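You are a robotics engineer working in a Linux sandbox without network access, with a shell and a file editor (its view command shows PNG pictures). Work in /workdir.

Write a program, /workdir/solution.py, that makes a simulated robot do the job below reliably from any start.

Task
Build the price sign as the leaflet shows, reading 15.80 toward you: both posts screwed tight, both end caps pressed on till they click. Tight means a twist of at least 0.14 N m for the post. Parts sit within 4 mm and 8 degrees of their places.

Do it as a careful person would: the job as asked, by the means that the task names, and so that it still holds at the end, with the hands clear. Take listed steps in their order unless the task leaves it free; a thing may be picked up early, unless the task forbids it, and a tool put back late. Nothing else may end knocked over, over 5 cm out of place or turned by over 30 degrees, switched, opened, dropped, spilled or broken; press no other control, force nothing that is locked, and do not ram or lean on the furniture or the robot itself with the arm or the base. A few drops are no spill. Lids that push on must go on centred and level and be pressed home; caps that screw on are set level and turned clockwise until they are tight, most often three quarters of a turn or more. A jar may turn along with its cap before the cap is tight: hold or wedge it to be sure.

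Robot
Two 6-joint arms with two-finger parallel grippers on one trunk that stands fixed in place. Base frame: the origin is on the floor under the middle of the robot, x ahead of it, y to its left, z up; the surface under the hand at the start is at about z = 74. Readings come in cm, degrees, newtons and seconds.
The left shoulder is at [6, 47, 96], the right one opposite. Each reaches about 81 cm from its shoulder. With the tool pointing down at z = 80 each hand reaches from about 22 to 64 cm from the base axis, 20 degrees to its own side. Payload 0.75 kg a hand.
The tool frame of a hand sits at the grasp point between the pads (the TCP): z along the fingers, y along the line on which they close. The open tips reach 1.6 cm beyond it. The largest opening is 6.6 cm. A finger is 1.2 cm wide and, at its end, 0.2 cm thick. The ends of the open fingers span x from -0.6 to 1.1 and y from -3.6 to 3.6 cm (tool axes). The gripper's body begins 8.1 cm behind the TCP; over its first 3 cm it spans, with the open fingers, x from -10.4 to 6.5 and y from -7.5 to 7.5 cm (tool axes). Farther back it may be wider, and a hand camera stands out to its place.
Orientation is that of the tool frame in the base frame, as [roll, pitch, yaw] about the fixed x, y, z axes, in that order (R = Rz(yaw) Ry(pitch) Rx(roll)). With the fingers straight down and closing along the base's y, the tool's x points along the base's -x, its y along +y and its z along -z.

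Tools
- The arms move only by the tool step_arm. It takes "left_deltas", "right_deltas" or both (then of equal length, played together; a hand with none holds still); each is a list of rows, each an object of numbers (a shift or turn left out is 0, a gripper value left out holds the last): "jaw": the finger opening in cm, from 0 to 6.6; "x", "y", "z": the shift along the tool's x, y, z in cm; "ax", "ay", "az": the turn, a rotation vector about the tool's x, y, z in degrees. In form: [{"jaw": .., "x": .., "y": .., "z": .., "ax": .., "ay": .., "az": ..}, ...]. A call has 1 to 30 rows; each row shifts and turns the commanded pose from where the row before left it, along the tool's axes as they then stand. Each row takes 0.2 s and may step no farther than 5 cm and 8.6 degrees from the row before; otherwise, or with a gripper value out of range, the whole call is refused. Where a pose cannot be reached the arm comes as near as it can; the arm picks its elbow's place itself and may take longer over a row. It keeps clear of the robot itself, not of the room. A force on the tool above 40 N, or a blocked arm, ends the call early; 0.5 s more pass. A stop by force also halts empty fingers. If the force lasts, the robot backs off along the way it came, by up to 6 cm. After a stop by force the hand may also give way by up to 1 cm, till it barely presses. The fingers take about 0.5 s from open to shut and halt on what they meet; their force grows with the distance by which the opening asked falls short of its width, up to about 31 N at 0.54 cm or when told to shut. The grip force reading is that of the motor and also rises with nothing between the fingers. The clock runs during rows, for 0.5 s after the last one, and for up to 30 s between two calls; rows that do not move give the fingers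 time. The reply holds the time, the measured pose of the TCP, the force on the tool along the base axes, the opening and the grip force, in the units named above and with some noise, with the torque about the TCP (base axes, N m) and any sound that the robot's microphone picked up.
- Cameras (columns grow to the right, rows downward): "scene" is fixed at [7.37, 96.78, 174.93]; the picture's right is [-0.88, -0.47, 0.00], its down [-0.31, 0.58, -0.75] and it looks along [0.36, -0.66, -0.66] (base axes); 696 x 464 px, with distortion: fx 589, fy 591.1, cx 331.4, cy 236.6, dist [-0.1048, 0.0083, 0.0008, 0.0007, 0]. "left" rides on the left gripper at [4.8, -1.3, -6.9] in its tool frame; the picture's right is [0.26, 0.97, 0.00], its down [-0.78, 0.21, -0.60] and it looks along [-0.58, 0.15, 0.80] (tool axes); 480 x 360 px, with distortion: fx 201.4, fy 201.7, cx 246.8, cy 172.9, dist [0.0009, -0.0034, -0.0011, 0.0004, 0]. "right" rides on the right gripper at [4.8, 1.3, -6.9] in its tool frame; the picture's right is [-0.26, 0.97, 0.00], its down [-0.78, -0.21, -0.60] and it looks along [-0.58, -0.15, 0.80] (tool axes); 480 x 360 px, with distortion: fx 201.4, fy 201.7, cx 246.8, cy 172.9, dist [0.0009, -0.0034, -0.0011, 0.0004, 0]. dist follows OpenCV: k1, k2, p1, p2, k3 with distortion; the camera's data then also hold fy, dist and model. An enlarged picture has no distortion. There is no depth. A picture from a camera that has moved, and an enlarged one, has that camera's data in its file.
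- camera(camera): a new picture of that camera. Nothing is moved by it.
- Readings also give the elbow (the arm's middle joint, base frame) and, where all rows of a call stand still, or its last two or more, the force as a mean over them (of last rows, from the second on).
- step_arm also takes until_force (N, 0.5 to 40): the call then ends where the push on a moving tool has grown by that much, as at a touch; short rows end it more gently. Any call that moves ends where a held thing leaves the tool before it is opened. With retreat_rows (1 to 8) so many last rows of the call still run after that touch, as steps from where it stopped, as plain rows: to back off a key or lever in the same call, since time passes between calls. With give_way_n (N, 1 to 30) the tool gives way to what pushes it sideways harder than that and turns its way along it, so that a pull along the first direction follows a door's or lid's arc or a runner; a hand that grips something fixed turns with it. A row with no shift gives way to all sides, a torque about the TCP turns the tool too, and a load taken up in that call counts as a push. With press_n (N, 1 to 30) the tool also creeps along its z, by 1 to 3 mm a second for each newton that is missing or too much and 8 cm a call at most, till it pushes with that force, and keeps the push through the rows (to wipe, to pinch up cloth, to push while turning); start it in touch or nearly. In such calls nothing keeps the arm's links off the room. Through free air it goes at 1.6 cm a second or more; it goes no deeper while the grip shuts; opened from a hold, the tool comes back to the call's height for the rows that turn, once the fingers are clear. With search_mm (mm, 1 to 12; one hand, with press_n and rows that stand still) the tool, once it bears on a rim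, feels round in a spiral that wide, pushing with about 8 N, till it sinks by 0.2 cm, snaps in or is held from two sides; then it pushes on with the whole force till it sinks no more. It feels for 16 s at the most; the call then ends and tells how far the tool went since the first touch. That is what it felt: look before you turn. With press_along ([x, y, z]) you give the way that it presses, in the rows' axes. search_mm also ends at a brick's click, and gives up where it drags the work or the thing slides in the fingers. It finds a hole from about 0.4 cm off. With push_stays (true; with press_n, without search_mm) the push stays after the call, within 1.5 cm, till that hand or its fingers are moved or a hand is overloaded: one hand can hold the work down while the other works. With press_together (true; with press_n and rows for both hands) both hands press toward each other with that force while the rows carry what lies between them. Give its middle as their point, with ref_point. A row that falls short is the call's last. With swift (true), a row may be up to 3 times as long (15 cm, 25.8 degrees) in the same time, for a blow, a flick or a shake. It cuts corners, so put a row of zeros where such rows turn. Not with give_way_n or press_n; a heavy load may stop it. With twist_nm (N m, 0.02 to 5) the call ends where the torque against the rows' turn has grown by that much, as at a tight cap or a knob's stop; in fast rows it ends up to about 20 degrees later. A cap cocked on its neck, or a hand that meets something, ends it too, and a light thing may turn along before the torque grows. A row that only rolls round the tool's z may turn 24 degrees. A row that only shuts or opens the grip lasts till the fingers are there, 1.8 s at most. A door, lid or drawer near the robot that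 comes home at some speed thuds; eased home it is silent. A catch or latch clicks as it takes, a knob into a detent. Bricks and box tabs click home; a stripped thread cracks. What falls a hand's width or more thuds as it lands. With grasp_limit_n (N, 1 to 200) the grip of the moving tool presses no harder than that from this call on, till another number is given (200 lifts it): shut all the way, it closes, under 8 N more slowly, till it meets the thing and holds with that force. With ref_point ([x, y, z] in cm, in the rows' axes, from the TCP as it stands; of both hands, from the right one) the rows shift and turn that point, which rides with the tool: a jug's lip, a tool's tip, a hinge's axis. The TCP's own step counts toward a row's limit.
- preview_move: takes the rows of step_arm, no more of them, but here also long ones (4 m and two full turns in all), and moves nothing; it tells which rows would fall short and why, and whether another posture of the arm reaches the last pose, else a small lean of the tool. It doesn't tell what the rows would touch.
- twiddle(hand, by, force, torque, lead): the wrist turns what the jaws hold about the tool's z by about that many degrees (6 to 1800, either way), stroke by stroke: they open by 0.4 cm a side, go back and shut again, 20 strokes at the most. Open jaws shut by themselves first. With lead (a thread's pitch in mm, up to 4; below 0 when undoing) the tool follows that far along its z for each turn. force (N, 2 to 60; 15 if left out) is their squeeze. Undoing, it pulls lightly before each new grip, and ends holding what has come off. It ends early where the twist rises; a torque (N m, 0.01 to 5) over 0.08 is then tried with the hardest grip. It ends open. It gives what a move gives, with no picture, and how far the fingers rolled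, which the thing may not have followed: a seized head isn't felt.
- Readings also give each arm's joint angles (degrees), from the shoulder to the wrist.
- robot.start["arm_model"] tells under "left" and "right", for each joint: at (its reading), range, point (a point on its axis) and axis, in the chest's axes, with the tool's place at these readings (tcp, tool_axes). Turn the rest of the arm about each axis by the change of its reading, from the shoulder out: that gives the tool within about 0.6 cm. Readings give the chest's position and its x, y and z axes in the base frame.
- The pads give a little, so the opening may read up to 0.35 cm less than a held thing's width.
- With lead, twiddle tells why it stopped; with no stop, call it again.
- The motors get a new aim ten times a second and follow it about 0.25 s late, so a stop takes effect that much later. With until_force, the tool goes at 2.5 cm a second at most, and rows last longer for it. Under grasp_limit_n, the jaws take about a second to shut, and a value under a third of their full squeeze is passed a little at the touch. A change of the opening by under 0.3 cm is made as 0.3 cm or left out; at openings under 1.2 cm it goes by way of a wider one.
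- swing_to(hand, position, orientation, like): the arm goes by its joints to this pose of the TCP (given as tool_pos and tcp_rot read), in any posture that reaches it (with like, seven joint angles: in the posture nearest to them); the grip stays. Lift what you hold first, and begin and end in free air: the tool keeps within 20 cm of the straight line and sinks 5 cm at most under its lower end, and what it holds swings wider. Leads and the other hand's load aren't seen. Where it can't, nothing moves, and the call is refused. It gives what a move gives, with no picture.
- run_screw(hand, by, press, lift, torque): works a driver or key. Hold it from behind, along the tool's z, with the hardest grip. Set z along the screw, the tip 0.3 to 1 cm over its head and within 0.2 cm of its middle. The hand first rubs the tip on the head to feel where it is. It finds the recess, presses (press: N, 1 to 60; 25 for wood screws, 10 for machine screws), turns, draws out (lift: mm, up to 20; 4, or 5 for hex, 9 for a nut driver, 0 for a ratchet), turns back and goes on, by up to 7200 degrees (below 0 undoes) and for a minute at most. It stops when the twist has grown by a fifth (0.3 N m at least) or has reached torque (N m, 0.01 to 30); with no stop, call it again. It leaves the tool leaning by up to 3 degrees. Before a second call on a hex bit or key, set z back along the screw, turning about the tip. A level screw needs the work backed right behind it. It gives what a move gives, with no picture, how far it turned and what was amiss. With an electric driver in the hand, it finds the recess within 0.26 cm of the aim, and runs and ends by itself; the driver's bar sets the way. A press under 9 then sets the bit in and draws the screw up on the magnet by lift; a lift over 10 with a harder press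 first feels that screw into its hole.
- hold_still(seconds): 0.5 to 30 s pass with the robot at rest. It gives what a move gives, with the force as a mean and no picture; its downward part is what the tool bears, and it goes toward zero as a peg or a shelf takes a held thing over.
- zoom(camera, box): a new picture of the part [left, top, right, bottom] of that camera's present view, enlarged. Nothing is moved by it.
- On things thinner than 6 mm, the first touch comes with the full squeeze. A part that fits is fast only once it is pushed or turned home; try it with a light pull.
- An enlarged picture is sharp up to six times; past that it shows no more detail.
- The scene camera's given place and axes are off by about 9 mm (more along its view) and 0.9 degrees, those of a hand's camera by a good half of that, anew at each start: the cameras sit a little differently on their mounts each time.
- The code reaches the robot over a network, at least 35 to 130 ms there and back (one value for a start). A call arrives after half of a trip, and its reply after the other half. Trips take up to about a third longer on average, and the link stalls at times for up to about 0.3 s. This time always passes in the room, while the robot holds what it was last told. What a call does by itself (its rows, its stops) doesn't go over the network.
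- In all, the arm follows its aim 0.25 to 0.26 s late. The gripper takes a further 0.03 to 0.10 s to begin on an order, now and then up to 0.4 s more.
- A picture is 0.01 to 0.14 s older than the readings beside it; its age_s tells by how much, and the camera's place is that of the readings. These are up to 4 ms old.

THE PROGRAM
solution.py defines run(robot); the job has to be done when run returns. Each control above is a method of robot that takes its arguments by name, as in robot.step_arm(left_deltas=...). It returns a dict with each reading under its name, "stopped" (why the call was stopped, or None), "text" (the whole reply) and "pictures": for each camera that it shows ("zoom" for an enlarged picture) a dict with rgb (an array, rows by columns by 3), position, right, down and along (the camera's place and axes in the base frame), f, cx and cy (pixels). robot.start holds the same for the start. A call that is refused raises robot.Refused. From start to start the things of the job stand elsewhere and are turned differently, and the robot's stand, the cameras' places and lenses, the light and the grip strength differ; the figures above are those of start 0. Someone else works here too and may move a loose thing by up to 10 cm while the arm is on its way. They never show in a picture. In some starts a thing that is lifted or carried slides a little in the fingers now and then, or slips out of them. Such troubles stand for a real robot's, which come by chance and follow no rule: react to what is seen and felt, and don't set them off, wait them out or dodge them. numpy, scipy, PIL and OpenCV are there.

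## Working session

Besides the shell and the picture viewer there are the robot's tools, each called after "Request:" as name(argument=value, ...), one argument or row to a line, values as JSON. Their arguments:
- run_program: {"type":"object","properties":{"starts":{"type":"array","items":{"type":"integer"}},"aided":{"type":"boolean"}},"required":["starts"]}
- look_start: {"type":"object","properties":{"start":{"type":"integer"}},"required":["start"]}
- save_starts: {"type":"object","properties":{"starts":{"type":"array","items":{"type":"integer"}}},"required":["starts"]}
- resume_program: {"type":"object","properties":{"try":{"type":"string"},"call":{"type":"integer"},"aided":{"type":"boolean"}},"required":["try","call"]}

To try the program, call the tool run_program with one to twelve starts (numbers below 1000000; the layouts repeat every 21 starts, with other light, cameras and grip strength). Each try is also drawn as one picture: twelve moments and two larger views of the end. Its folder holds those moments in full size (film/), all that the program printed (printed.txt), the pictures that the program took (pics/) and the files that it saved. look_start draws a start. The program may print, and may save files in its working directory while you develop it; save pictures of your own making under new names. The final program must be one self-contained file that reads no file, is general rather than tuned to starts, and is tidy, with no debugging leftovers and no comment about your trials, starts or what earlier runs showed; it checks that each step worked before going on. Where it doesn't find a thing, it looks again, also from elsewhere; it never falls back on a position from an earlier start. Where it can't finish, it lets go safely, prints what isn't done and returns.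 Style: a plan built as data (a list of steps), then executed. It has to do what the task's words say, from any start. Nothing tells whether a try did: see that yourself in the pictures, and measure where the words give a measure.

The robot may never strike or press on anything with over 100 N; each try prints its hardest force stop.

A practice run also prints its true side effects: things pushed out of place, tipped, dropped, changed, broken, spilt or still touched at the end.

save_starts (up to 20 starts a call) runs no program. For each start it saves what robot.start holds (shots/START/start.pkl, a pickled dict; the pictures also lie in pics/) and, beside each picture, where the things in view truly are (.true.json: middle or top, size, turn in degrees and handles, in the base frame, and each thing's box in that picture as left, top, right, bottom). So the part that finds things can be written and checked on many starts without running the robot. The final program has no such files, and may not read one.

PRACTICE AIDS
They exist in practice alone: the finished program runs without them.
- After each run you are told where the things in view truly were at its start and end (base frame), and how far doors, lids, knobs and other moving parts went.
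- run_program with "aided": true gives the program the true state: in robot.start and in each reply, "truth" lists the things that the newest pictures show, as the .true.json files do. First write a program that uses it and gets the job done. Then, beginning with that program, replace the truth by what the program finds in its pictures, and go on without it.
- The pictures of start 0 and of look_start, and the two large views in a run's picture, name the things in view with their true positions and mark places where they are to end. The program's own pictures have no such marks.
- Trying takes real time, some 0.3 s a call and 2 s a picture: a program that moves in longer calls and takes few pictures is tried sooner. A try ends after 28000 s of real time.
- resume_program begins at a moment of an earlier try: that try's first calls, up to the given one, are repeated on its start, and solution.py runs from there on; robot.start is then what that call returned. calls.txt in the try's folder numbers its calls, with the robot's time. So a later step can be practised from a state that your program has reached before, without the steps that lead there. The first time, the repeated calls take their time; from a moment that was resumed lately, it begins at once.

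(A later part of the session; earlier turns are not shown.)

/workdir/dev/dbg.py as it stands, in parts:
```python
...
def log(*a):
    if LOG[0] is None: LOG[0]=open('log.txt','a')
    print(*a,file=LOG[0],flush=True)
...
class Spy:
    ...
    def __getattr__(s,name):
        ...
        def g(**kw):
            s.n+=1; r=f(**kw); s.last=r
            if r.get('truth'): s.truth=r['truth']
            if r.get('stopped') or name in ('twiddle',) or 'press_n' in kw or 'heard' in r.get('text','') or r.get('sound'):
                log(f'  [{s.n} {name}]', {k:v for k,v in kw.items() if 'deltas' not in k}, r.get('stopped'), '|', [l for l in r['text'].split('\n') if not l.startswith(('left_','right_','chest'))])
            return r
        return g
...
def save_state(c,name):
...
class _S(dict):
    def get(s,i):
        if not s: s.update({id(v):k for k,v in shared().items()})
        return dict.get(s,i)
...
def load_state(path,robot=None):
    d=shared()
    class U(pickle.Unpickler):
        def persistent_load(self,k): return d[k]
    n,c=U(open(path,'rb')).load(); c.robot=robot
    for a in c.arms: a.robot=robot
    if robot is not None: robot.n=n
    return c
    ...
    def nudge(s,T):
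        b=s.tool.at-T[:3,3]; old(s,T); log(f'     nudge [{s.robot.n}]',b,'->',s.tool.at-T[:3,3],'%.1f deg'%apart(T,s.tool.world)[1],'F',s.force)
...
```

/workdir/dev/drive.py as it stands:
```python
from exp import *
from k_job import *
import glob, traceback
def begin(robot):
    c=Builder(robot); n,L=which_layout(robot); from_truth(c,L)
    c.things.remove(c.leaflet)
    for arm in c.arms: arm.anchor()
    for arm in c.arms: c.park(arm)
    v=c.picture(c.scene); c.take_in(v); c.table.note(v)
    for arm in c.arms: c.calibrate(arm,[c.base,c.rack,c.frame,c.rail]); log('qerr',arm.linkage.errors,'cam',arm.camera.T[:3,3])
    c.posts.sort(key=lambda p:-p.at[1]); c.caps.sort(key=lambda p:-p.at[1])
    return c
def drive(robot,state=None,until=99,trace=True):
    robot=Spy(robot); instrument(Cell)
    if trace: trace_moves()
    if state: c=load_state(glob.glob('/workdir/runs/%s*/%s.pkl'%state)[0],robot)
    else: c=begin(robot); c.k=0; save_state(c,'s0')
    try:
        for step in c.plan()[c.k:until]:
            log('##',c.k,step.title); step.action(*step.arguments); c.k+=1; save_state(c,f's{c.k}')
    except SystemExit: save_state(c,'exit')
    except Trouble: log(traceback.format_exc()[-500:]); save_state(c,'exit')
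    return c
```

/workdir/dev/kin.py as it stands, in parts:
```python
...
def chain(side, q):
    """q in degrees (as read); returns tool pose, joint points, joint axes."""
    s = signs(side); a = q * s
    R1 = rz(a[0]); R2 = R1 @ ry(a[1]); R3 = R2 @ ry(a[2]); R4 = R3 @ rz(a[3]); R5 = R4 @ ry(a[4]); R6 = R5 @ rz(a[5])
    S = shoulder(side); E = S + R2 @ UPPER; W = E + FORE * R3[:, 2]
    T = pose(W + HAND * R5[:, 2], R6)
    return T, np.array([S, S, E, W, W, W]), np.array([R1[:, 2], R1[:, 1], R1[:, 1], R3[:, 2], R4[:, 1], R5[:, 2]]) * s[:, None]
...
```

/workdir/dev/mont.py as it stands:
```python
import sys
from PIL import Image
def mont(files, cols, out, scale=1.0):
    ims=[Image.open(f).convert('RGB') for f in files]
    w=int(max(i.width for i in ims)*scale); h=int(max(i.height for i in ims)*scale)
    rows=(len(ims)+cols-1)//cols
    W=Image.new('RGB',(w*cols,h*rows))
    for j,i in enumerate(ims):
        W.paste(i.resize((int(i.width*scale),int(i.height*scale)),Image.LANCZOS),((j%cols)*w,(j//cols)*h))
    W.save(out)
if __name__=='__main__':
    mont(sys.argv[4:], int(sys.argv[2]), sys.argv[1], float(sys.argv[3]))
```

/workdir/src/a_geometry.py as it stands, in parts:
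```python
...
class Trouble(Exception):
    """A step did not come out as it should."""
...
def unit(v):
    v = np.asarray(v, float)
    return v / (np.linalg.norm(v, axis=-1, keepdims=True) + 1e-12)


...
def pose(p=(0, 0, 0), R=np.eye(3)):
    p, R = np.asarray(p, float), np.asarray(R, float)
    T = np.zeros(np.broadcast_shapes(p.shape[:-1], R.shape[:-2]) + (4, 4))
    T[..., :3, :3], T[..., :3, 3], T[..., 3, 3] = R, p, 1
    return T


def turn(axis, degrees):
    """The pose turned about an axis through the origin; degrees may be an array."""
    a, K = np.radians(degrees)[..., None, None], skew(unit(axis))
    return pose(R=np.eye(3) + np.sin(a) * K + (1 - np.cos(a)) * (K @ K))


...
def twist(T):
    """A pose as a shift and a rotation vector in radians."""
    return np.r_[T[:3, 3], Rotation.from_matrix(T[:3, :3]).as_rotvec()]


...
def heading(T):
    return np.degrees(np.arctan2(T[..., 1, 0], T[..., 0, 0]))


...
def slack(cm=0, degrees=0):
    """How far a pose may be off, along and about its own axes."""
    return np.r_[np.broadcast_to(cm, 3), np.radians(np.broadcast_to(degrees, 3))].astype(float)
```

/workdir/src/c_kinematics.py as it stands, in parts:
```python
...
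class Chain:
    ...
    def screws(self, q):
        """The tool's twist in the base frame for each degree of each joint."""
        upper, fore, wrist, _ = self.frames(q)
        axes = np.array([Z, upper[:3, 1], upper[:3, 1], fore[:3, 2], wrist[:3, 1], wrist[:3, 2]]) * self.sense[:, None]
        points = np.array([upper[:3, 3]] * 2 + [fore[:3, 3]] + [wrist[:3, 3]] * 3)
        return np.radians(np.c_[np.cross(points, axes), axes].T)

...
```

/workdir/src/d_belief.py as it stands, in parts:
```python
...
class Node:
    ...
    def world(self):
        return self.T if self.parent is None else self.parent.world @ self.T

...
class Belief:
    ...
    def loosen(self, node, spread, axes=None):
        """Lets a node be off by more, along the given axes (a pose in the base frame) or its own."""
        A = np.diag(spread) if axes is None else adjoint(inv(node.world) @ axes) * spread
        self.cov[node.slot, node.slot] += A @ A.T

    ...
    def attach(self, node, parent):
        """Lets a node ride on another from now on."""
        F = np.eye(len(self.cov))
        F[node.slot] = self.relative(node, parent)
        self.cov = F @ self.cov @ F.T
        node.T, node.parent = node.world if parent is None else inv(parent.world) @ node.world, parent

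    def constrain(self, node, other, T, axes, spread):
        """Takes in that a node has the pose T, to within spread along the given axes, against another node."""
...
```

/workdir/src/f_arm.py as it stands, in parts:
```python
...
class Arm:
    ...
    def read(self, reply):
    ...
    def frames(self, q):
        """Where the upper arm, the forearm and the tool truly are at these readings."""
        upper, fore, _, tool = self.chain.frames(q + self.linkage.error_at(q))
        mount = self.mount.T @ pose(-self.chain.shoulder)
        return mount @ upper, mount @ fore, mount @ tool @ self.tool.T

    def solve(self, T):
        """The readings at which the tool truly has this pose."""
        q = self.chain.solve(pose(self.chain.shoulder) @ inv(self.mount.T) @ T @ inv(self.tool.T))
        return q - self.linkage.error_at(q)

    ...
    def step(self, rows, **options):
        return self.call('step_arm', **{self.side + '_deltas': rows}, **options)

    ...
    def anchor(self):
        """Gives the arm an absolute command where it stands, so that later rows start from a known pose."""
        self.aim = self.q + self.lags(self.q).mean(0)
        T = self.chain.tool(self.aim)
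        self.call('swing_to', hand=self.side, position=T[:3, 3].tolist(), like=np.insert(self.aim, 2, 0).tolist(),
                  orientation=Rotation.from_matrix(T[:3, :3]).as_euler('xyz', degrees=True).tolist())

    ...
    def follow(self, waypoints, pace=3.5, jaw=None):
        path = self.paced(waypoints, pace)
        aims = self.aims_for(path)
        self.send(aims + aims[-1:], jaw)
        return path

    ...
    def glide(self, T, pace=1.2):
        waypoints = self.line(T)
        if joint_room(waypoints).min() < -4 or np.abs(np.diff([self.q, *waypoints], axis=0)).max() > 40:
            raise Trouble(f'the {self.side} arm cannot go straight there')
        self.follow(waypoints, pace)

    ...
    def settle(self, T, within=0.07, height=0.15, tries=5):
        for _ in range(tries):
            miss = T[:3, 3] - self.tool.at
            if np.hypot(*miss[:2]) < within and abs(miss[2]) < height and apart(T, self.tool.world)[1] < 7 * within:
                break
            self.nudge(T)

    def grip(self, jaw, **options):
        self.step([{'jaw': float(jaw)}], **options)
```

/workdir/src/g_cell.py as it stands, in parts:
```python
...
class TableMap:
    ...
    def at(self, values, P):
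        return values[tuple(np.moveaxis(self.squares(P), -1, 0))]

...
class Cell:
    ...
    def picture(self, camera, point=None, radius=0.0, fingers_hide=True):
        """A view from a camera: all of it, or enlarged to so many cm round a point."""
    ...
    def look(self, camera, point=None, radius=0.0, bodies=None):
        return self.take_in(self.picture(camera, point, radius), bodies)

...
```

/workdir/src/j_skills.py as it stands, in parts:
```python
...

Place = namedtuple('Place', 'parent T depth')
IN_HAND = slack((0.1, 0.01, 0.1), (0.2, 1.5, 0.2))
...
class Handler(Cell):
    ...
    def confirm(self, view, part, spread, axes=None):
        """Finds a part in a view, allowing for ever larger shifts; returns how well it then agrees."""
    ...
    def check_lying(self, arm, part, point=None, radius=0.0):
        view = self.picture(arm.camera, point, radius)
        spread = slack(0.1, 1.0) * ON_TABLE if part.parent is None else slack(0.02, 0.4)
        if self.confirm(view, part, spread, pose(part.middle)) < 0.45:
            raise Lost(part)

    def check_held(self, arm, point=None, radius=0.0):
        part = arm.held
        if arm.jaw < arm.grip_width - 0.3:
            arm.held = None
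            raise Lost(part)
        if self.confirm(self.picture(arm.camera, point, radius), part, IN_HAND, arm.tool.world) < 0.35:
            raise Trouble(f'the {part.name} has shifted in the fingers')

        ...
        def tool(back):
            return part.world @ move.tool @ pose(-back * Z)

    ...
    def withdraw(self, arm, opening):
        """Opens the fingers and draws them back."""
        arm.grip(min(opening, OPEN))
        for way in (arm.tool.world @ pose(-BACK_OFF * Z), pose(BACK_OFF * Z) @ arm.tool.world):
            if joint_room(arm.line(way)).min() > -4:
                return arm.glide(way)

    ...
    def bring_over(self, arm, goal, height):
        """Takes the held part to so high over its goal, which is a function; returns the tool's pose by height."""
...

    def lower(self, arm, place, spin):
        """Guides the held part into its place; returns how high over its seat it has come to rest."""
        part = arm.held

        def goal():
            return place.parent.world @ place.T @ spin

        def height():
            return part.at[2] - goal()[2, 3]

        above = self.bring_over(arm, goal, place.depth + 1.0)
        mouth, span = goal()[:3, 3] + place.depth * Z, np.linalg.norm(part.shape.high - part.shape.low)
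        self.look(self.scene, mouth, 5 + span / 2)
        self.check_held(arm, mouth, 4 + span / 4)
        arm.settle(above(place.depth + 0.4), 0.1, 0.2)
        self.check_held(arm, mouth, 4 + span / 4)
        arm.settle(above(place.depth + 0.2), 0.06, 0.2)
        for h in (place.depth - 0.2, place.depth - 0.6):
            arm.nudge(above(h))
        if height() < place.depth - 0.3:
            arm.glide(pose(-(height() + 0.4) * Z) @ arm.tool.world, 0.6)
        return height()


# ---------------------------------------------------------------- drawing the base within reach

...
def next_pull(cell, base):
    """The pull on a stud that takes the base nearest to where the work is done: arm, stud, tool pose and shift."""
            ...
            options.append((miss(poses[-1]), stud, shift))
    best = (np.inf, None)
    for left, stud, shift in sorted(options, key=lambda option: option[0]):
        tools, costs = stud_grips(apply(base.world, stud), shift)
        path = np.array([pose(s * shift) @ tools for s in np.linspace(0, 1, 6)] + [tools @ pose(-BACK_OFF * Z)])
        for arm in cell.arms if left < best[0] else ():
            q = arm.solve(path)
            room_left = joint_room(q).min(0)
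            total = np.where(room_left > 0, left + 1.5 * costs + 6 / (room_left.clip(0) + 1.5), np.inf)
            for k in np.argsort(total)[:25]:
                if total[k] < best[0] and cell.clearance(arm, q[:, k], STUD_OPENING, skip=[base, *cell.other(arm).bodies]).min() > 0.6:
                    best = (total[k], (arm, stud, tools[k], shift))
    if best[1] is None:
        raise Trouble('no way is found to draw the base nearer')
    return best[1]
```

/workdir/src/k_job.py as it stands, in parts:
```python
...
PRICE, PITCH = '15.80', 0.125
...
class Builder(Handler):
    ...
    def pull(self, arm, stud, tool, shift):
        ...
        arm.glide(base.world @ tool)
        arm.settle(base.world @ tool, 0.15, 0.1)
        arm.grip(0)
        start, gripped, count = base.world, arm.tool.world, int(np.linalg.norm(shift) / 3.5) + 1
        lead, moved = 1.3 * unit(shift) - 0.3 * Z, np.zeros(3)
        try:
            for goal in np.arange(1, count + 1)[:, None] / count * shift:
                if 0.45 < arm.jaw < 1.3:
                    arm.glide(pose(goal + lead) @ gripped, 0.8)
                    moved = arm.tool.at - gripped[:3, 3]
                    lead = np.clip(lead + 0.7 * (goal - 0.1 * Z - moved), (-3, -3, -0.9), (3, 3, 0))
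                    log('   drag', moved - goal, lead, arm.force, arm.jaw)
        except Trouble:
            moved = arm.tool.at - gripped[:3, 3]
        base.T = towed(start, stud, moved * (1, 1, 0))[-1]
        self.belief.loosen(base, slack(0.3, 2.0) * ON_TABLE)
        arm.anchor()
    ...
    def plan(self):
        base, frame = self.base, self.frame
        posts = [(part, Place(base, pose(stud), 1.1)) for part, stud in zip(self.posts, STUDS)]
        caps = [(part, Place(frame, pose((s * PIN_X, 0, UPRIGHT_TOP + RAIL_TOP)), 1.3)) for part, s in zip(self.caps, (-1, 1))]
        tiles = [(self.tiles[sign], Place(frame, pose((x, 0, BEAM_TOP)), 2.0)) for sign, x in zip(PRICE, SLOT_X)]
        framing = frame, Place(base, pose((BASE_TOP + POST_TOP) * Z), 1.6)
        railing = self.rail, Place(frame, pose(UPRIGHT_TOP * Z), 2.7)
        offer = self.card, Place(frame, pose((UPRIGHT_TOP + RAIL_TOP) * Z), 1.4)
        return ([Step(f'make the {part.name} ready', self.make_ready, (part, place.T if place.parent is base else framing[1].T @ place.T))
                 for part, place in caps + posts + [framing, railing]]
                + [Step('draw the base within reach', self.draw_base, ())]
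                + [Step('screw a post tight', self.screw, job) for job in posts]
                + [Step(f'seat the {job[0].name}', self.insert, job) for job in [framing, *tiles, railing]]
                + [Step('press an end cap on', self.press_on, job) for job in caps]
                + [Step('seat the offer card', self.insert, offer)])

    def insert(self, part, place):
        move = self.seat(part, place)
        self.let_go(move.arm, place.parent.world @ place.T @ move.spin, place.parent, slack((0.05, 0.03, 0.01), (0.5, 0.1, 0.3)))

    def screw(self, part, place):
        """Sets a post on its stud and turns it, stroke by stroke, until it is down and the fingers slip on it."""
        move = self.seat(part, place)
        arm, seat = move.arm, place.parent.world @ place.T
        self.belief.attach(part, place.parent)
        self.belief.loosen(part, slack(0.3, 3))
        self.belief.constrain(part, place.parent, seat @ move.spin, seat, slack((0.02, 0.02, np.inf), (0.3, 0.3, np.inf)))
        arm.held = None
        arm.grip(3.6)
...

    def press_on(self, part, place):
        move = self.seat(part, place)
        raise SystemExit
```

```bash
cd /workdir; tail -32 runs/021_start10/log.txt | cut -c1-200
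```

```text
     glide [137] [-0.04 -0.04 -0.54] 0.3 deg F [ 4.6  0.8 -9.6]
  v044 [138] right f197 0.1s frame:1.00 post:0.70 (4)
  v045 [140] right f197 0.1s frame:0.97 (3)
     glide [141] [ 0.07 -0.01 -0.23] 0.3 deg F [3.3 0.9 4. ]
  v046 [142] right f197 0.1s frame:1.00 (2)
     glide [143] [-0.    0.05 -0.3 ] 0.4 deg F [1.6 1.1 4.2]
     glide [144] [0.03 0.04 0.02] 0.1 deg F [ 4.5  1.5 13.7]
     glide [146] [ 0.07 -0.05 -0.25] 0.4 deg F [-0.8 -0.7 -9.4]
  v047 [147] right f197 0.1s  (3)
== saved s5 at call 147
## 5 make the rail ready
  v048 [149] right f197 0.1s stud:0.68 (5)
     glide [150] [ 0.03  0.02 -0.2 ] 0.2 deg F [3.  1.9 4.7]
  v049 [151] right f377 0.0s  (2)
     glide [152] [ 0.02  0.03 -0.22] 0.4 deg F [2.5 2.4 4.7]
     nudge [153] [ 0.02  0.03 -0.22] -> [ 0.03  0.   -0.26] 0.2 deg F [24.6 12.6 -3.3]
     nudge [154] [ 0.03  0.   -0.26] -> [ 0.1  -0.15 -0.1 ] 0.3 deg F [ 0.5  0.7 -5.7]
     nudge [155] [ 0.1  -0.15 -0.1 ] -> [ 0.13 -0.16 -0.05] 0.2 deg F [ 8.7  2.6 -6.1]
     nudge [156] [ 0.13 -0.16 -0.05] -> [ 0.07  0.03 -0.02] 0.1 deg F [18.5  8.2 -5.7]
   jaw 2.71 2.8 lean 7.503746732906285 skew 1.210272543453695e-15
  [158 step_arm] {} stopped in row 5 (right hand): the held thing left the tool; the commanded pose is now the measured one | ['time_s: 346.7', "right joints allow a turn about the tool's z of: [240.0
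/workdir/src/f_arm.py", line 142, in glide
    self.follow(waypoints, pace)
    ~~~~~~~~~~~^^^^^^^^^^^^^^^^^
  File "/workdir/src/f_arm.py", line 128, in follow
    self.send(aims + aims[-1:], jaw)
    ~~~~~~~~~^^^^^^^^^^^^^^^^^^^^^^^
  File "/workdir/src/f_arm.py", line 93, in send
    raise Trouble(f'the {self.side} arm was stopped: {stopped}')
a_geometry.Trouble: the right arm was stopped: stopped in row 5 (right hand): the held thing left the tool; the commanded pose is now the measured one

== saved exit at call 159
```

```bash
cd /workdir; grep "158 step_arm" runs/021_start10/log.txt | cut -c150-900; grep -n "jaw" runs/021_start10/log.txt; rm -f /tmp/m.png; python3 dev/mont.py /tmp/m.png 2 1 runs/021_start10/v/048.jpg runs/021_start10/v/049.jpg
```

```text
t joints allow a turn about the tool's z of: [240.0, -100.0]", 'stopped in row 5 (right hand): the held thing left the tool; the commanded pose is now the measured one']
22:   jaw 2.12 2.2 lean 0.12724886982991815 skew 0.0
42:   jaw 2.09 2.2 lean 7.629647432048499 skew 0.0
58:   jaw 2.39 2.5 lean 37.33452696673296 skew 7.640055553807392e-15
80:   jaw 2.39 2.5 lean 22.43354654747623 skew 0.0
97:   jaw 2.76 2.8 lean 0.21480389406266298 skew 0.0
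117:   jaw 2.71 2.8 lean 7.503746732906285 skew 1.210272543453695e-15
123:    self.send(aims + aims[-1:], jaw)
```

View /tmp/m.png

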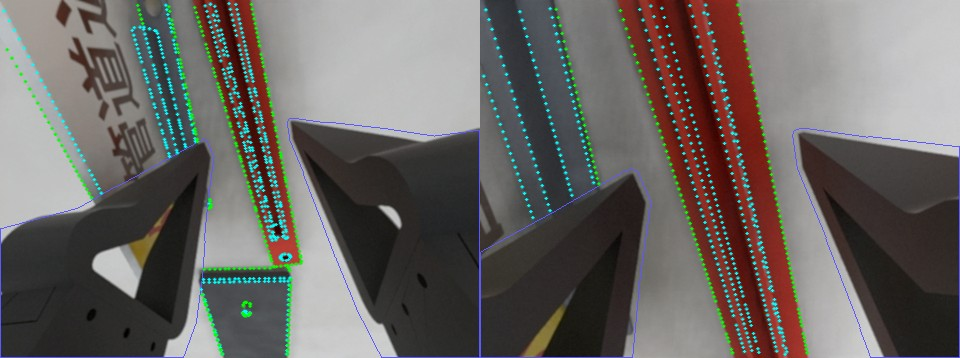

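```bash
cd /workdir; python3 - <<'EOF'
import sys; sys.path.insert(0,'dev')
from drive import *
c=load_state('runs/021_start10/exit.pkl')
print(inv(c.rail.T), c.right.jaw, c.right.tool.at)
EOF
sed -n 150,160p runs/021_start10/calls.txt; ls runs/021_start10/film | head -20
```

```text
[[-0.99 -0.   -0.13  0.53]
 [-0.    1.   -0.   -0.  ]
 [ 0.13 -0.   -0.99  2.05]
 [ 0.    0.    0.    1.  ]] 0.0 [ 58.05 -24.83  79.39]
150 337.8 s step_arm
151 337.9 s zoom
152 339.4 s step_arm
153 340.3 s step_arm
154 341.1 s step_arm
155 342.1 s step_arm
156 343.0 s step_arm
157 344.5 s step_arm
158 346.7 s step_arm
159 347.5 s swing_to
00_0s.png
01_25s.png
02_42s.png
03_58s.png
04_80s.png
05_107s.png
06_129s.png
07_152s.png
08_192s.png
09_274s.png
10_309s.png
11_348s.png
```

```bash
cd /workdir; cat > solution.py <<'EOF'
import sys; sys.path.insert(0,'/workdir/dev')
from drive import *
def run(robot): drive(robot,('021','s5'))
EOF
```

```text
(no output)
```

Request:
resume_program(
  try="021_start10",
  call=147,
  aided=true,
)

```text
start 10: the program ran to its end; ended at 348 s after 13 calls; force stops 0; side effects: none; picture: runs/022_start10/film.png
truly, at the start (base frame, cm): sign frame middle [50.5, -24.9, 79.5], turned -88.0 degrees; figure one tile middle [51.5, 26.9, 77.6], turned -90.0 degrees; figure five tile middle [58.5, 37.7, 77.6], turned -90.0 degrees; point tile middle [51.5, 32.3, 77.6], turned -90.0 degrees; figure eight tile middle [51.5, 43.1, 77.6], turned -90.0 degrees; figure zero tile middle [58.5, 43.1, 77.6], turned -90.0 degrees; top rail middle [58.1, -25.3, 75.4], turned 100.0 degrees; offer card middle [64.0, -25.0, 78.1], turned -90.0 degrees; post middle [32.4, 17.3, 75.2], turned 114.0 degrees; post middle [38.1, -9.6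, 75.2], turned 55.0 degrees; end cap middle [44.2, 8.7, 75.1], turned 26.0 degrees; end cap middle [47.3, -5.0, 75.1], turned 51.0 degrees; sign base middle [60.0, 5.0, 75.2], turned -90.0 degrees
truly, at the end (base frame, cm): sign frame middle [46.2, -41.5, 79.5], turned -47.0 degrees; figure one tile middle [51.5, 26.9, 77.6], turned -90.0 degrees; figure five tile middle [58.5, 37.7, 77.6], turned -90.0 degrees; point tile middle [51.5, 32.3, 77.6], turned -90.0 degrees; figure eight tile middle [51.5, 43.1, 77.6], turned -90.0 degrees; figure zero tile middle [58.5, 43.1, 77.6], turned -90.0 degrees; top rail middle [57.4, -25.4, 75.4], turned 98.0 degrees; offer card middle [64.0, -25.0, 78.1], turned -90.0 degrees; post middle [39.0, 48.7, 78.8], turned 82.0 degrees; post middle [34.6, -21.6, 78.8], turned -61.0 degrees; end cap middle [35.0, 35.3, 75.1], turned -154.0 degrees; end cap middle [36.8, -51.3, 75.1], turned -109.0 degrees; sign base middle [60.0, 5.0, 75.2], turned -90.0 degrees
```

```bash
cd /workdir; python3 - <<'EOF'
def sub(f,a,b,n=1):
    s=open(f).read(); assert a in s,(f,a); open(f,'w').write(s.replace(a,b,n))
sub('dev/drive.py','''            log('##',c.k,step.title); step.action(*step.arguments); c.k+=1; save_state(c,f's{c.k}')''',
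'''            log('##',c.k,step.title)
            for attempt in range(3):
                try: step.action(*step.arguments); break
                except Trouble as t:
                    if 'left the tool' not in str(t): raise
                    for arm in c.arms:
                        if arm.held:
                            part,arm.held=arm.held,None; W=part.world; W[2,3]=TABLE; W=pose(W[:3,3])@turn(Z,heading(W))
                            c.belief.pin(part,W,None,slack(1,5)*ON_TABLE); arm.grip(4.4); c.check_lying(arm,part)
            c.k+=1; save_state(c,f's{c.k}')''')
EOF
```

```text
(no output)
```

Request:
resume_program(
  try="021_start10",
  call=147,
  aided=true,
)

```text
start 10: the program ran to its end; ended at 657 s after 203 calls; force stops 3, the hardest at 40 N; side effects: none; picture: runs/023_start10/film.png
truly, at the start (base frame, cm): sign frame middle [50.5, -24.9, 79.5], turned -88.0 degrees; figure one tile middle [51.5, 26.9, 77.6], turned -90.0 degrees; figure five tile middle [58.5, 37.7, 77.6], turned -90.0 degrees; point tile middle [51.5, 32.3, 77.6], turned -90.0 degrees; figure eight tile middle [51.5, 43.1, 77.6], turned -90.0 degrees; figure zero tile middle [58.5, 43.1, 77.6], turned -90.0 degrees; top rail middle [58.1, -25.3, 75.4], turned 100.0 degrees; offer card middle [64.0, -25.0, 78.1], turned -90.0 degrees; post middle [32.4, 17.3, 75.2], turned 114.0 degrees; post middle [38.1, -9.6, 75.2], turned 55.0 degrees; end cap middle [44.2, 8.7, 75.1], turned 26.0 degrees; end cap middle [47.3, -5.0, 75.1], turned 51.0 degrees; sign base middle [60.0, 5.0, 75.2], turned -90.0 degrees
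truly, at the end (base frame, cm): sign frame middle [46.2, -41.5, 79.5], turned -47.0 degrees; figure one tile middle [51.5, 26.9, 77.6], turned -90.0 degrees; figure five tile middle [58.5, 37.7, 77.6], turned -90.0 degrees; point tile middle [51.5, 32.3, 77.6], turned -90.0 degrees; figure eight tile middle [51.5, 43.1, 77.6], turned -90.0 degrees; figure zero tile middle [58.5, 43.1, 77.6], turned -90.0 degrees; top rail middle [52.8, -34.4, 75.4], turned 134.0 degrees; offer card middle [64.0, -25.0, 78.1], turned -90.0 degrees; post middle [40.8, 14.3, 80.2], turned 158.0 degrees; post middle [34.6, -21.6, 78.8], turned -61.0 degrees; end cap middle [35.0, 35.3, 75.1], turned -154.0 degrees; end cap middle [36.8, -51.3, 75.1], turned -109.0 degrees; sign base middle [40.2, 5.3, 75.2], turned -94.0 degrees; figure nine tile middle [58.5, 26.9, 77.6], turned -90.0 degrees; figure six tile middle [58.5, 32.3, 77.6], turned -90.0 degrees; figure three tile middle [51.5, 37.7, 77.6], turned -90.0 degrees
```

```bash
cd /workdir; grep -v "glide\|  v0\|nudge" runs/023_start10/log.txt | cut -c1-170 | tail -62
```

```text
## 5 make the rail ready
   jaw 2.71 2.8 lean 7.698060590823844 skew 1.210272543453695e-15
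== saved s6 at call 171
## 6 draw the base within reach
  [180 step_arm] {} stopped in row 4 (left hand): the force on the tool passed its limit at 40 N (the readings are from after the stop); the commanded pose is now the mea
  pull left -9.0 [-17.43  -1.58   0.  ] pred err [ 0.07  0.06  0.   -0.   -0.   -0.41] [59.72  5.   74.  ] -88.58607199140079
   drag [-0.16  0.84  0.  ] [-1.19 -0.71 -0.37] [29.8 -9.2 -8. ] 0.74
   drag [ 0.56  1.15 -0.03] [-1.58 -1.51 -0.42] [26.7 -4.6 -7. ] 0.74
   drag [ 0.61  0.98 -0.05] [-2.   -2.19 -0.46] [21.   4.3 -5.4] 0.74
   drag [-0.27 -0.53 -0.06] [-1.81 -1.82 -0.48] [13.7  3.3 -7.1] 0.76
   drag [-0.34 -0.9  -0.09] [-1.57 -1.19 -0.49] [20.6 -6.4 -7.7] 0.74
  [197 step_arm] {} stopped in row 7 (left hand): the held thing left the tool; the commanded pose is now the measured one | ['time_s: 402.6', "left joints allow a turn a
  pull left -9.0 [-17.42  -1.62   0.  ] pred err [-0.    0.8  -0.   -0.   -0.   -8.24] [48.63  5.82 74.  ] -48.44965146003073
  [210 step_arm] {} stopped in row 3 (left hand): the force on the tool passed its limit at 40 N (the readings are from after the stop); the commanded pose is now the mea
  pull left 9.0 [-16.73  -5.12  -0.  ] pred err [0.02 0.07 0.   0.   0.   0.21] [49.84  4.48 74.  ] -48.75565525415151
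   drag [ 0.35 -1.45  0.06] [-1.52  0.75 -0.41] [ 27.9   8.3 -10.3] 0.74
   drag [ 1.29 -1.52  0.07] [-2.43  1.81 -0.53] [30.  1. -8.] 0.74
   drag [ 1.53 -1.19  0.06] [-3.    2.65 -0.64] [27.  -4.7 -7.8] 0.74
   drag [ 1.62 -0.7   0.07] [-3.    3.   -0.76] [27.7 -9.1 -5.4] 0.74
   drag [ 1.67 -0.02  0.07] [-3.    3.   -0.87] [ 30.  -10.9  -3.7] 0.74
   drag [1.01 0.78 0.07] [-3.    2.45 -0.9 ] [ 19.  -12.8   0.8] 0.76
  pull right 9.0 [-17.13  -3.57  -0.  ] pred err [-0.07 -1.11 -0.    0.    0.    1.02] [39.39  4.12 74.  ] -92.0956058437106
== saved s7 at call 233
## 7 screw a post tight
   jaw 2.39 2.5 lean 0.0404796692725671 skew 0.0
  lowered post 0.4450018188498319 [ 0.08 -0.01  0.45 -0.06 -0.41 -0.27]
   stroke 0 h 0.54 2.44 13.3 [0.11, 0.08, 0.08, 0.06, 0.08] -144.0 [-4.7  5.7  6.1]
   stroke 1 h 0.43 2.44 13.0 [0.09, 0.12, 0.11, 0.1, 0.07] -145.0 [-2.2  2.8  6. ]
   stroke 2 h 0.33 2.44 13.3 [0.02, 0.01, 0.03, 0.04, 0.08] -144.0 [-1.5  2.1  0.2]
   stroke 3 h 0.23 2.44 13.0 [0.05, 0.0, 0.04, 0.04, 0.07] -145.0 [ 7.5 -9.3  3.6]
   stroke 4 h 0.15 2.46 13.9 [0.02, 0.03, 0.06, 0.2, 0.25] -143.0 [-4.9  5.5  2.9]
   stroke 5 h 0.05 2.44 13.5 [0.18, 0.23, 0.26, 0.28, 0.23] -144.0 [ 1.  -0.2  0.5]
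  [340 step_arm] {} stopped in row 1 (left hand): the held thing left the tool; the commanded pose is now the measured one | ['time_s: 640.9', "left joints allow a turn a
   stroke 6 h 0.02 0.0 5.4 [0.15, 0.36, 0.15, -0.12, 0.31] -84.0 [6.7 1.7 1.3]
  [349 step_arm] {} stopped in row 1 (left hand): the force on the tool passed its limit at 40 N (the readings are from after the stop); the commanded pose is now the mea
force)
                         ~~~^^^^^
    self.send([self.q + lag + gain * miss])
    ~~~~~~~~~^^^^^^^^^^^^^^^^^^^^^^^^^^^^^^
  File "/workdir/src/f_arm.py", line 93, in send
    raise Trouble(f'the {self.side} arm was stopped: {stopped}')
a_geometry.Trouble: the left arm was stopped: stopped in row 1 (left hand): the force on the tool passed its limit at 40 N (the readings are from after the stop); the com

== saved exit at call 350
```

```bash
cd /workdir; python3 - <<'EOF'
import sys; sys.path.insert(0,'dev')
from drive import *
c=load_state('runs/023_start10/s6.pkl')
for p,h in (((60,5),-90),((59.72,5),-88.6),((48.63,5.82),-48.4),((49.84,4.48),-48.75)):
    c.base.T=pose((*p,TABLE))@turn(Z,h)
    arm,stud,tool,shift=next_pull(c,c.base); q=arm.solve(tool)
    J=arm.chain.screws(q); J[:3]+=np.cross(J[3:].T,tool[:3,3]).T
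    qd=np.linalg.solve(J,np.r_[unit(shift),0,0,0])
    print(arm.side,stud[0],q,'z',tool[:3,2],'y',tool[:3,1],'qd',qd)
EOF
grep -A3 "\[180 step\|\[210 step" runs/023_start10/log.txt | cut -c1-100;  grep -B4 "\[180 step\|\[210 step" runs/023_start10/log.txt | cut -c1-130
```

```text
left -9.0 [ 27.7   61.71  46.    13.03  58.77 133.88] z [ 0.13 -0.31 -0.94] y [-0.92 -0.39  0.  ] qd [ 0.54 -2.63  5.32  0.23 -2.73 -0.12]
left -9.0 [ 27.94  60.33  48.78  13.17  57.32 133.82] z [ 0.14 -0.31 -0.94] y [-0.92 -0.4   0.  ] qd [ 0.55 -2.43  4.92  0.22 -2.54 -0.07]
left 9.0 [ 38.45  63.21  50.35  34.97  39.21 121.08] z [ 0.19 -0.61 -0.77] y [-0.96 -0.29  0.  ] qd [ 0.83 -1.54  3.19  0.73 -1.79 -0.51]
right 9.0 [ 31.25  65.24  45.17  46.33  51.11 -71.09] z [ 0.07  0.64 -0.77] y [-0.99  0.11  0.  ] qd [ 0.33 -2.96  6.1   1.77 -2.39 -2.64]
  [180 step_arm] {} stopped in row 4 (left hand): the force on the tool passed its limit at 40 N (th
     glide [184] [-0.11  0.05 -0.03] 0.1 deg F [ 21.8 -11.7  -6.3]
  v009 [185] left f197 0.1s  (4)
  pull left -9.0 [-17.43  -1.58   0.  ] pred err [ 0.07  0.06  0.   -0.   -0.   -0.41] [59.72  5.   
--
  [210 step_arm] {} stopped in row 3 (left hand): the force on the tool passed its limit at 40 N (th
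     glide [214] [-0.02  0.06 -0.14] 0.2 deg F [ 22.1 -17.   -8.2]
  v017 [215] left f197 0.1s  (2)
  pull left 9.0 [-16.73  -5.12  -0.  ] pred err [0.02 0.07 0.   0.   0.   0.21] [49.84  4.48 74.  ] 
  v007 [175] left f197 0.1s  (4)
     glide [176] [-0.08  0.15 -0.24] 0.5 deg F [-21.9  12.5   2.6]
  v008 [177] left f342 0.1s  (2)
     glide [178] [ 0.02  0.1  -0.02] 0.1 deg F [-22.7  13.8   5.2]
  [180 step_arm] {} stopped in row 4 (left hand): the force on the tool passed its limit at 40 N (the readings are from after the 
--
     glide [205] [-0.1   0.16 -0.25] 0.1 deg F [-22.7  17.5   4.6]
  v016 [206] left f347 0.1s  (2)
     glide [207] [ 0.01  0.17 -0.06] 0.2 deg F [-23.6  19.    6.5]
     nudge [208] [ 0.01  0.17 -0.06] -> [ 0.02  0.02 -0.03] 0.3 deg F [-23.3  18.9   6.9]
  [210 step_arm] {} stopped in row 3 (left hand): the force on the tool passed its limit at 40 N (the readings are from after the 
```

```bash
cd /workdir; python3 - <<'EOF'
def sub(f,a,b,n=1):
    s=open(f).read(); assert a in s,(f,a); open(f,'w').write(s.replace(a,b,n))
sub('src/k_job.py',"arm.glide(pose(goal + lead) @ gripped, 0.8)","arm.glide(pose(goal + lead) @ gripped, 0.4)")
sub('src/j_skills.py',"left + 1.5 * costs + 6 / (room_left.clip(0) + 1.5)","left + 1.5 * costs + 6 / (room_left.clip(0) + 1.5) + 6 * (45 / q[0, :, 2]) ** 2")
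s=open('src/k_job.py').read()
a=s.index("    def screw(self, part, place):"); b=s.index("    def press_on(")
s=s[:a]+'''    def stroke(self, arm, post, squeeze, count, resisted):
        """Grips a post on its stud and turns it by up to count times 30 degrees; returns whether it resisted."""
        arm.grip(0, grasp_limit_n=squeeze)
        rise, twists = post.T[2, 3] - BASE_TOP, [0.0, 0.0]
        while len(twists) < count + 2 and arm.jaw > 2 and not (rise < 0.12 and min(twists[-2:]) > resisted):
            reply = arm.step([{'az': 15, 'z': PITCH / 24}] * 2)
            twists.append(reply[arm.side + '_torque'][2])
            rise -= PITCH / 12
        log('   stroke h %.2f' % (post.T[2, 3] - BASE_TOP), arm.jaw, reply[arm.side + '_finger_force'], twists[2:], arm.q[5].round(), arm.force)
        arm.grip(3.6, grasp_limit_n=200)
        post.T = pose((BASE_TOP + max(rise, 0) - post.T[2, 3]) * Z) @ post.T
        return min(twists[-2:]) > resisted

    def wind_back(self, arm, post):
        """Centres the open fingers on a post with the wrist wound back; returns how high the post stands."""
        arm.anchor()
        q = arm.solve(pose(post.at + 7.6 * Z) @ turn(Z, np.arange(0, 360, 5.0)) @ DOWN)
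        q = q[np.abs(q[:, 5] - 155 * arm.chain.sign).argmin()]
        arm.follow([q])
        self.confirm(self.picture(arm.camera), post, slack((0, 0, 0.1)))
        arm.settle(pose(post.at + 7.6 * Z, arm.frames(q)[2][:3, :3]), 0.1, 0.2)
        return post.T[2, 3] - BASE_TOP

    def screw(self, part, place):
        """Sets a post on its stud and turns it until it is down and the fingers slip on it in a firm grip."""
        move = self.seat(part, place)
        arm, seat = move.arm, place.parent.world @ place.T
        self.belief.attach(part, place.parent)
        self.belief.loosen(part, slack(0.3, 3))
        self.belief.constrain(part, place.parent, seat @ move.spin, seat, slack((0.02, 0.02, np.inf), (0.3, 0.3, np.inf)))
        arm.held = None
        arm.grip(3.6)
        snug = False
        for _ in range(12):
            height = self.wind_back(arm, part)
            if snug and height < 0.15 and self.stroke(arm, part, 22, 3, 0.2):
                break
            if not snug:
                snug = self.stroke(arm, part, 15, 10, 0.16) or height < 0.06
        log('   final h', self.wind_back(arm, part))
        self.withdraw(arm, 3.6)

'''+s[b:]
a=s.index("    def press_on(")
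s=s[:a]+'''    def press_on(self, part, place):
        move = self.seat(part, place)
        raise SystemExit
'''
open('src/k_job.py','w').write(s)
open('solution.py','w').write('''import sys; sys.path.insert(0,'/workdir/dev')
from drive import *
def run(robot): drive(robot,('023','s7'))
''')
EOF
```

```text
(no output)
```

Request:
resume_program(
  try="023_start10",
  call=233,
  aided=true,
)

```text
start 10: the program crashed; ended at 498 s after 28 calls; force stops 2, the hardest at 40 N; side effects: none; picture: runs/024_start10/film.png
truly, at the start (base frame, cm): sign frame middle [50.5, -24.9, 79.5], turned -88.0 degrees; figure one tile middle [51.5, 26.9, 77.6], turned -90.0 degrees; figure five tile middle [58.5, 37.7, 77.6], turned -90.0 degrees; point tile middle [51.5, 32.3, 77.6], turned -90.0 degrees; figure eight tile middle [51.5, 43.1, 77.6], turned -90.0 degrees; figure zero tile middle [58.5, 43.1, 77.6], turned -90.0 degrees; top rail middle [58.1, -25.3, 75.4], turned 100.0 degrees; offer card middle [64.0, -25.0, 78.1], turned -90.0 degrees; post middle [32.4, 17.3, 75.2], turned 114.0 degrees; post middle [38.1, -9.6, 75.2], turned 55.0 degrees; end cap middle [44.2, 8.7, 75.1], turned 26.0 degrees; end cap middle [47.3, -5.0, 75.1], turned 51.0 degrees; sign base middle [60.0, 5.0, 75.2], turned -90.0 degrees
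truly, at the end (base frame, cm): sign frame middle [46.2, -41.5, 79.5], turned -47.0 degrees; figure one tile middle [51.5, 26.9, 77.6], turned -90.0 degrees; figure five tile middle [58.5, 37.7, 77.6], turned -90.0 degrees; point tile middle [51.5, 32.3, 77.6], turned -90.0 degrees; figure eight tile middle [51.5, 43.1, 77.6], turned -90.0 degrees; figure zero tile middle [58.5, 43.1, 77.6], turned -90.0 degrees; top rail middle [52.8, -34.4, 75.4], turned 134.0 degrees; offer card middle [64.0, -25.0, 78.1], turned -90.0 degrees; post middle [41.3, 7.6, 76.7], turned -160.0 degrees; post middle [34.6, -21.6, 78.8], turned -61.0 degrees; end cap middle [35.0, 35.3, 75.1], turned -154.0 degrees; end cap middle [36.8, -51.3, 75.1], turned -109.0 degrees; sign base middle [39.4, 4.5, 75.2], turned -92.0 degrees; figure nine tile middle [58.5, 26.9, 77.6], turned -90.0 degrees; figure six tile middle [58.5, 32.3, 77.6], turned -90.0 degrees; figure three tile middle [51.5, 37.7, 77.6], turned -90.0 degrees
Traceback (most recent call last):
  File "solution.py", line 3, in run
    def run(robot): drive(robot,('023','s7'))
                    ~~~~~^^^^^^^^^^^^^^^^^^^^
  File "/workdir/dev/drive.py", line 22, in drive
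    try: step.action(*step.arguments); break
         ~~~~~~~~~~~^^^^^^^^^^^^^^^^^
  File "/workdir/src/k_job.py", line 149, in screw
    snug = self.stroke(arm, part, 15, 10, 0.16) or height < 0.06
           ~~~~~~~~~~~^^^^^^^^^^^^^^^^^^^^^^^^^
  File "/workdir/src/k_job.py", line 119, in stroke
    log('   stroke h %.2f' % (post.T[2, 3] - BASE_TOP), arm.jaw, reply[arm.side + '_finger_force'], twists[2:], arm.q[5].round(), arm.force)
                                                                 ^^^^^
UnboundLocalError: cannot access local variable 'reply' where it is not associated with a value
```

```bash
cd /workdir; cut -c1-170 runs/024_start10/log.txt | tail -32; head -3 runs/024_start10/calls.txt;  sed -n 176,184p runs/024_start10/calls.txt; sed -n 176,184p runs/023_start10/calls.txt
```

```text
## 7 screw a post tight
  v001 [236] left f197 0.1s post:0.72 (2)
     glide [237] [-0.07  0.01  0.05] 0.3 deg F [3.5 0.9 6.1]
  v002 [238] left f371 0.0s post:0.65 (1)
  v003 [238] left f371 0.0s post:0.65 (1)
  v004 [238] left f371 0.1s post:0.66 (1)
     glide [239] [-0.07  0.03  0.08] 0.3 deg F [ 2.3 -0.9  5.9]
   jaw 2.39 2.5 lean 0.14280529230804037 skew 0.0
     glide [241] [-0.23 -0.09 -0.16] 0.1 deg F [ -2.8  -0.2 -11. ]
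  v005 [242] left f197 0.1s post:0.78 (2)
  v006 [244] left f197 0.1s post:0.93 (4)
     glide [245] [-0.12  0.11 -0.13] 0.4 deg F [ 3.  -3.8  4.5]
  v007 [246] scene f2501 0.1s post:0.95 (3)
  v008 [247] left f422 0.1s post:0.95 (2)
     nudge [248] [-0.13  0.07  0.44] -> [-0.09 -0.03 -0.  ] 0.2 deg F [ 1.4 -4.1  4.7]
  v009 [249] left f415 0.1s post:0.97 (2)
     nudge [250] [-0.07 -0.03  0.18] -> [ 0.    0.08 -0.06] 0.1 deg F [ 1.2 -2.2  4.3]
     nudge [251] [ 0.    0.08 -0.06] -> [ 0.03  0.11 -0.07] 0.1 deg F [-6.4  4.8  1.7]
     nudge [252] [ 0.03  0.11 -0.07] -> [ 0.    0.09 -0.1 ] 0.1 deg F [-6.1  7.1  1.5]
     nudge [253] [ 0.    0.09 -0.1 ] -> [-0.07  0.02 -0.12] 0.1 deg F [-7.2  8.4 -0.3]
     nudge [254] [-0.07  0.02 -0.12] -> [-0.1   0.03 -0.11] 0.2 deg F [-9.6 11.1 -1.8]
     nudge [255] [-0.1   0.03  0.29] -> [-0.06 -0.03  0.2 ] 0.2 deg F [-11.1  11.7   0.5]
     nudge [256] [-0.06 -0.03  0.6 ] -> [ 0.11 -0.29  0.57] 0.8 deg F [ 5.7 -4.  10.6]
  lowered post 1.0714546660823316 [ 0.28 -0.31  1.07 -0.46 -0.63  0.05]
  v010 [260] left f197 0.1s post:0.01 (4)
  v011 [260] left f197 0.2s post:0.01 (4)
  v012 [260] left f197 0.2s post:0.02 (4)
1 0.9 s swing_to
2 1.7 s swing_to
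3 7.1 s step_arm
176 373.7 s step_arm
177 373.8 s zoom
178 375.3 s step_arm
179 376.3 s step_arm
180 377.6 s step_arm
181 378.4 s swing_to
182 379.3 s swing_to
183 380.4 s step_arm
184 382.2 s step_arm
176 373.7 s step_arm
177 373.8 s zoom
178 375.3 s step_arm
179 376.3 s step_arm
180 377.6 s step_arm
181 378.4 s swing_to
182 379.3 s swing_to
183 380.4 s step_arm
184 382.2 s step_arm
```

```bash
cd /workdir; python3 - <<'EOF'
s=open('src/j_skills.py').read()
a=s.index("    def lower(self, arm, place, spin):"); b=s.index("# ---------------------------------------------------------------- drawing the base")
s=s[:a]+'''    def press(self, arm, force, **options):
        """Pushes straight down with the tool; returns the reply."""
        reply = arm.step([{}] * 8, press_n=force, press_along=(-Z @ arm.tool.world[:3, :3]).tolist(), **options)
        arm.anchor()
        return reply

    def lower(self, arm, place, spin):
        """Guides the held part into its place; returns how high over its seat it has come to rest."""
        part = arm.held

        def goal():
            return place.parent.world @ place.T @ spin

        def height():
            return part.at[2] - goal()[2, 3]

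        above = self.bring_over(arm, goal, place.depth + 1.0)
        mouth, span = goal()[:3, 3] + place.depth * Z, np.linalg.norm(part.shape.high - part.shape.low)
        for _ in range(3):
            self.look(self.scene, mouth, 5 + span / 2)
            self.check_held(arm, mouth, 4 + span / 4)
            arm.settle(above(place.depth + 0.5), 0.1, 0.2, 2)
            self.check_held(arm, mouth, 4 + span / 4)
            arm.settle(above(place.depth + 0.25), 0.06, 0.2, 3)
            for h in (place.depth - 0.2, place.depth - 0.6):
                arm.nudge(above(h))
            if height() > place.depth - 0.3:
                self.press(arm, 6, search_mm=4)
                log('   searched', twist(inv(goal()) @ part.world) * [1, 1, 1, 57, 57, 57])
            if height() < place.depth - 0.3:
                arm.glide(pose(-(height() - place.rest + 0.4) * Z) @ arm.tool.world, 0.6)
                return height()
            arm.glide(above(place.depth + 1.0))
        raise Trouble(f'the {part.name} does not go into its place')


'''+s[b:]
s=s.replace("Place = namedtuple('Place', 'parent T depth')","Place = namedtuple('Place', 'parent T depth rest', defaults=[0.0])")
open('src/j_skills.py','w').write(s)
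s=open('src/k_job.py').read()
s=s.replace("Place(base, pose(stud), 1.1)","Place(base, pose(stud), 1.1, 0.5)").replace("arm.jaw, reply[arm.side + '_finger_force'], twists","arm.jaw, twists")
open('src/k_job.py','w').write(s)
s=open('dev/dbg.py').read()
s=s.replace("""[l for l in r['text'].split('\\n') if not l.startswith(('left_','right_','chest'))])""","""[l for l in r['text'].split('\\n') if not l.startswith(('left','right','chest','stopped'))])""")
s=s.replace("r.get('stopped'), '|'","(r.get('stopped') or '')[:90], '|'")
open('dev/dbg.py','w').write(s)
EOF
```

```text
(no output)
```

Request:
resume_program(
  try="023_start10",
  call=233,
  aided=true,
)

```text
start 10: the program ran to its end; ended at 1090 s after 441 calls; force stops 0; side effects: ps cap is still touched; picture: runs/025_start10/film.png
truly, at the start (base frame, cm): sign frame middle [50.5, -24.9, 79.5], turned -88.0 degrees; figure one tile middle [51.5, 26.9, 77.6], turned -90.0 degrees; figure five tile middle [58.5, 37.7, 77.6], turned -90.0 degrees; point tile middle [51.5, 32.3, 77.6], turned -90.0 degrees; figure eight tile middle [51.5, 43.1, 77.6], turned -90.0 degrees; figure zero tile middle [58.5, 43.1, 77.6], turned -90.0 degrees; top rail middle [58.1, -25.3, 75.4], turned 100.0 degrees; offer card middle [64.0, -25.0, 78.1], turned -90.0 degrees; post middle [32.4, 17.3, 75.2], turned 114.0 degrees; post middle [38.1, -9.6, 75.2], turned 55.0 degrees; end cap middle [44.2, 8.7, 75.1], turned 26.0 degrees; end cap middle [47.3, -5.0, 75.1], turned 51.0 degrees; sign base middle [60.0, 5.0, 75.2], turned -90.0 degrees
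truly, at the end (base frame, cm): sign frame middle [39.4, 4.4, 89.0], turned -92.0 degrees; figure one tile middle [39.8, 10.9, 89.8], turned -92.0 degrees; top rail middle [39.7, 4.6, 95.2], turned -92.0 degrees; offer card middle [64.0, -25.0, 78.1], turned -90.0 degrees; post middle [39.7, 13.5, 80.2], turned 160.0 degrees; end cap middle [40.1, 18.1, 94.7], turned -36.0 degrees; end cap middle [36.8, -51.3, 75.1], turned -109.0 degrees; sign base middle [39.3, 4.5, 75.2], turned -92.0 degrees; figure nine tile middle [58.5, 26.9, 77.6], turned -90.0 degrees; figure three tile middle [51.5, 37.7, 77.6], turned -90.0 degrees; figure six tile middle [58.5, 32.3, 77.6], turned -90.0 degrees
```

```bash
cd /workdir; grep -v "glide\|  v0\|  v1\|nudge" runs/025_start10/log.txt | cut -c1-330
```

```text
## 7 screw a post tight
   jaw 2.39 2.5 lean 0.21740382382363216 skew 0.0
  lowered post 0.4787264605362651 [ 0.02  0.02  0.48 -0.06 -0.23 -0.2 ]
   stroke h 0.54 2.44 [0.05, 0.03, 0.12, 0.05, 0.06, 0.02, 0.02, 0.05, 0.05, -0.01] -144.0 [ 0.7 -1.8  5.4]
   stroke h 0.41 2.44 [0.07, 0.04, 0.02, 0.04, 0.09, 0.05, 0.01, -0.03, 0.01, 0.04] -144.0 [ 1.4 -2.1 -0.5]
   stroke h 0.31 2.44 [0.01, 0.02, 0.12, 0.03, 0.01, 0.09, 0.11, 0.09, 0.01, 0.1] -144.0 [ 2.4 -3.2 -0.6]
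   stroke h 0.22 2.44 [0.1, 0.09, 0.05, 0.01, 0.07, 0.11, 0.06, 0.1, 0.1, 0.02] -144.0 [0.8 0.3 0.1]
   stroke h 0.09 2.46 [0.11, 0.1, 0.11, 0.06, 0.07, 0.11, 0.16, 0.28, 0.25] -114.0 [ 0.9 -1.8  3. ]
   stroke h 0.00 2.44 [0.24, 0.27] 96.0 [-2.1  1.7  3.4]
   final h -0.011444180531154036
== saved s8 at call 355
## 8 screw a post tight
   jaw 2.39 2.5 lean 0.1281685008289067 skew 0.0
  lowered post 0.47770983838317704 [ 0.07  0.03  0.48  0.23 -0.11 -0.11]
   stroke h 0.43 2.44 [0.01, 0.04, 0.05, 0.08, 0.03, 0.03, 0.06, 0.07, 0.01, 0.01] 143.0 [-0.6 -0.7 -3.4]
   stroke h 0.33 2.44 [0.12, -0.05, 0.07, 0.11, 0.07, 0.06, 0.05, 0.06, 0.1, -0.01] 143.0 [-6.8 -7.8  3.4]
   stroke h 0.27 2.44 [-0.03, 0.0, 0.03, 0.01, 0.06, 0.03, -0.02, 0.04, 0.02, 0.04] 143.0 [ 1.6 -0.2 -3.9]
   stroke h 0.18 2.42 [0.07, -0.02, 0.04, 0.04, 0.03, 0.06, -0.01, 0.01, 0.03, 0.04] 143.0 [-0.2 -2.7  0.7]
   stroke h 0.09 2.46 [0.08, 0.1, 0.02, 0.11, 0.05, 0.04, 0.08, 0.08, 0.22, 0.32] 142.0 [-3.7 -5.7 -0.2]
   stroke h -0.02 2.44 [0.26, 0.24] -98.0 [-2.4 -3.6  3.2]
   final h -0.0012342492167347618
== saved s9 at call 482
## 9 seat the frame
   jaw 2.76 2.8 lean 15.004686964546286 skew 0.0
  lowered frame -0.27812572011922043 [ 0.09  0.04 -0.28 -0.13 -0.34  0.05]
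== saved s10 at call 507
## 10 seat the tile1
   jaw 0.9 1.0 lean 0.07999089205499664 skew 0.0
  lowered tile1 1.5943639305359625 [ 0.24  0.39  1.6   1.37 -1.5  -0.08]
== saved s11 at call 533
## 11 seat the tile5
   jaw 0.9 1.0 lean 0.0849727273852427 skew 0.0
  lowered tile5 0.18597097538743412 [ 0.15  0.11  0.19  0.54 -0.44  0.32]
== saved s12 at call 556
## 12 seat the tile.
   jaw 0.9 1.0 lean 0.37134636036302887 skew 0.0
  lowered tile. 0.25593583160951994 [ 0.06  0.06  0.26  0.14 -0.3  -0.15]
== saved s13 at call 578
## 13 seat the tile8
   jaw 0.9 1.0 lean 7.3656045044370515 skew 0.0
  lowered tile8 0.16426243482582947 [ 0.05 -0.02  0.16  0.27 -0.53  0.25]
== saved s14 at call 603
## 14 seat the tile0
   jaw 0.9 1.0 lean 22.403536226005993 skew 0.0
  lowered tile0 1.1437863914971302 [ 0.63  0.1   1.15  0.75 -1.79  0.09]
== saved s15 at call 628
## 15 seat the rail
   jaw 2.71 2.8 lean 15.032676300382427 skew 0.0
  lowered rail 1.4117758104955556 [-0.02  0.06  1.41  0.44  1.11 -0.07]
== saved s16 at call 653
## 16 press an end cap on
   jaw 2.07 2.2 lean 0.14895083338339035 skew 0.0
  lowered cap 0.4378871956927384 [-0.03  0.28  0.44  0.33 -0.48  0.16]
== saved exit at call 674
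```

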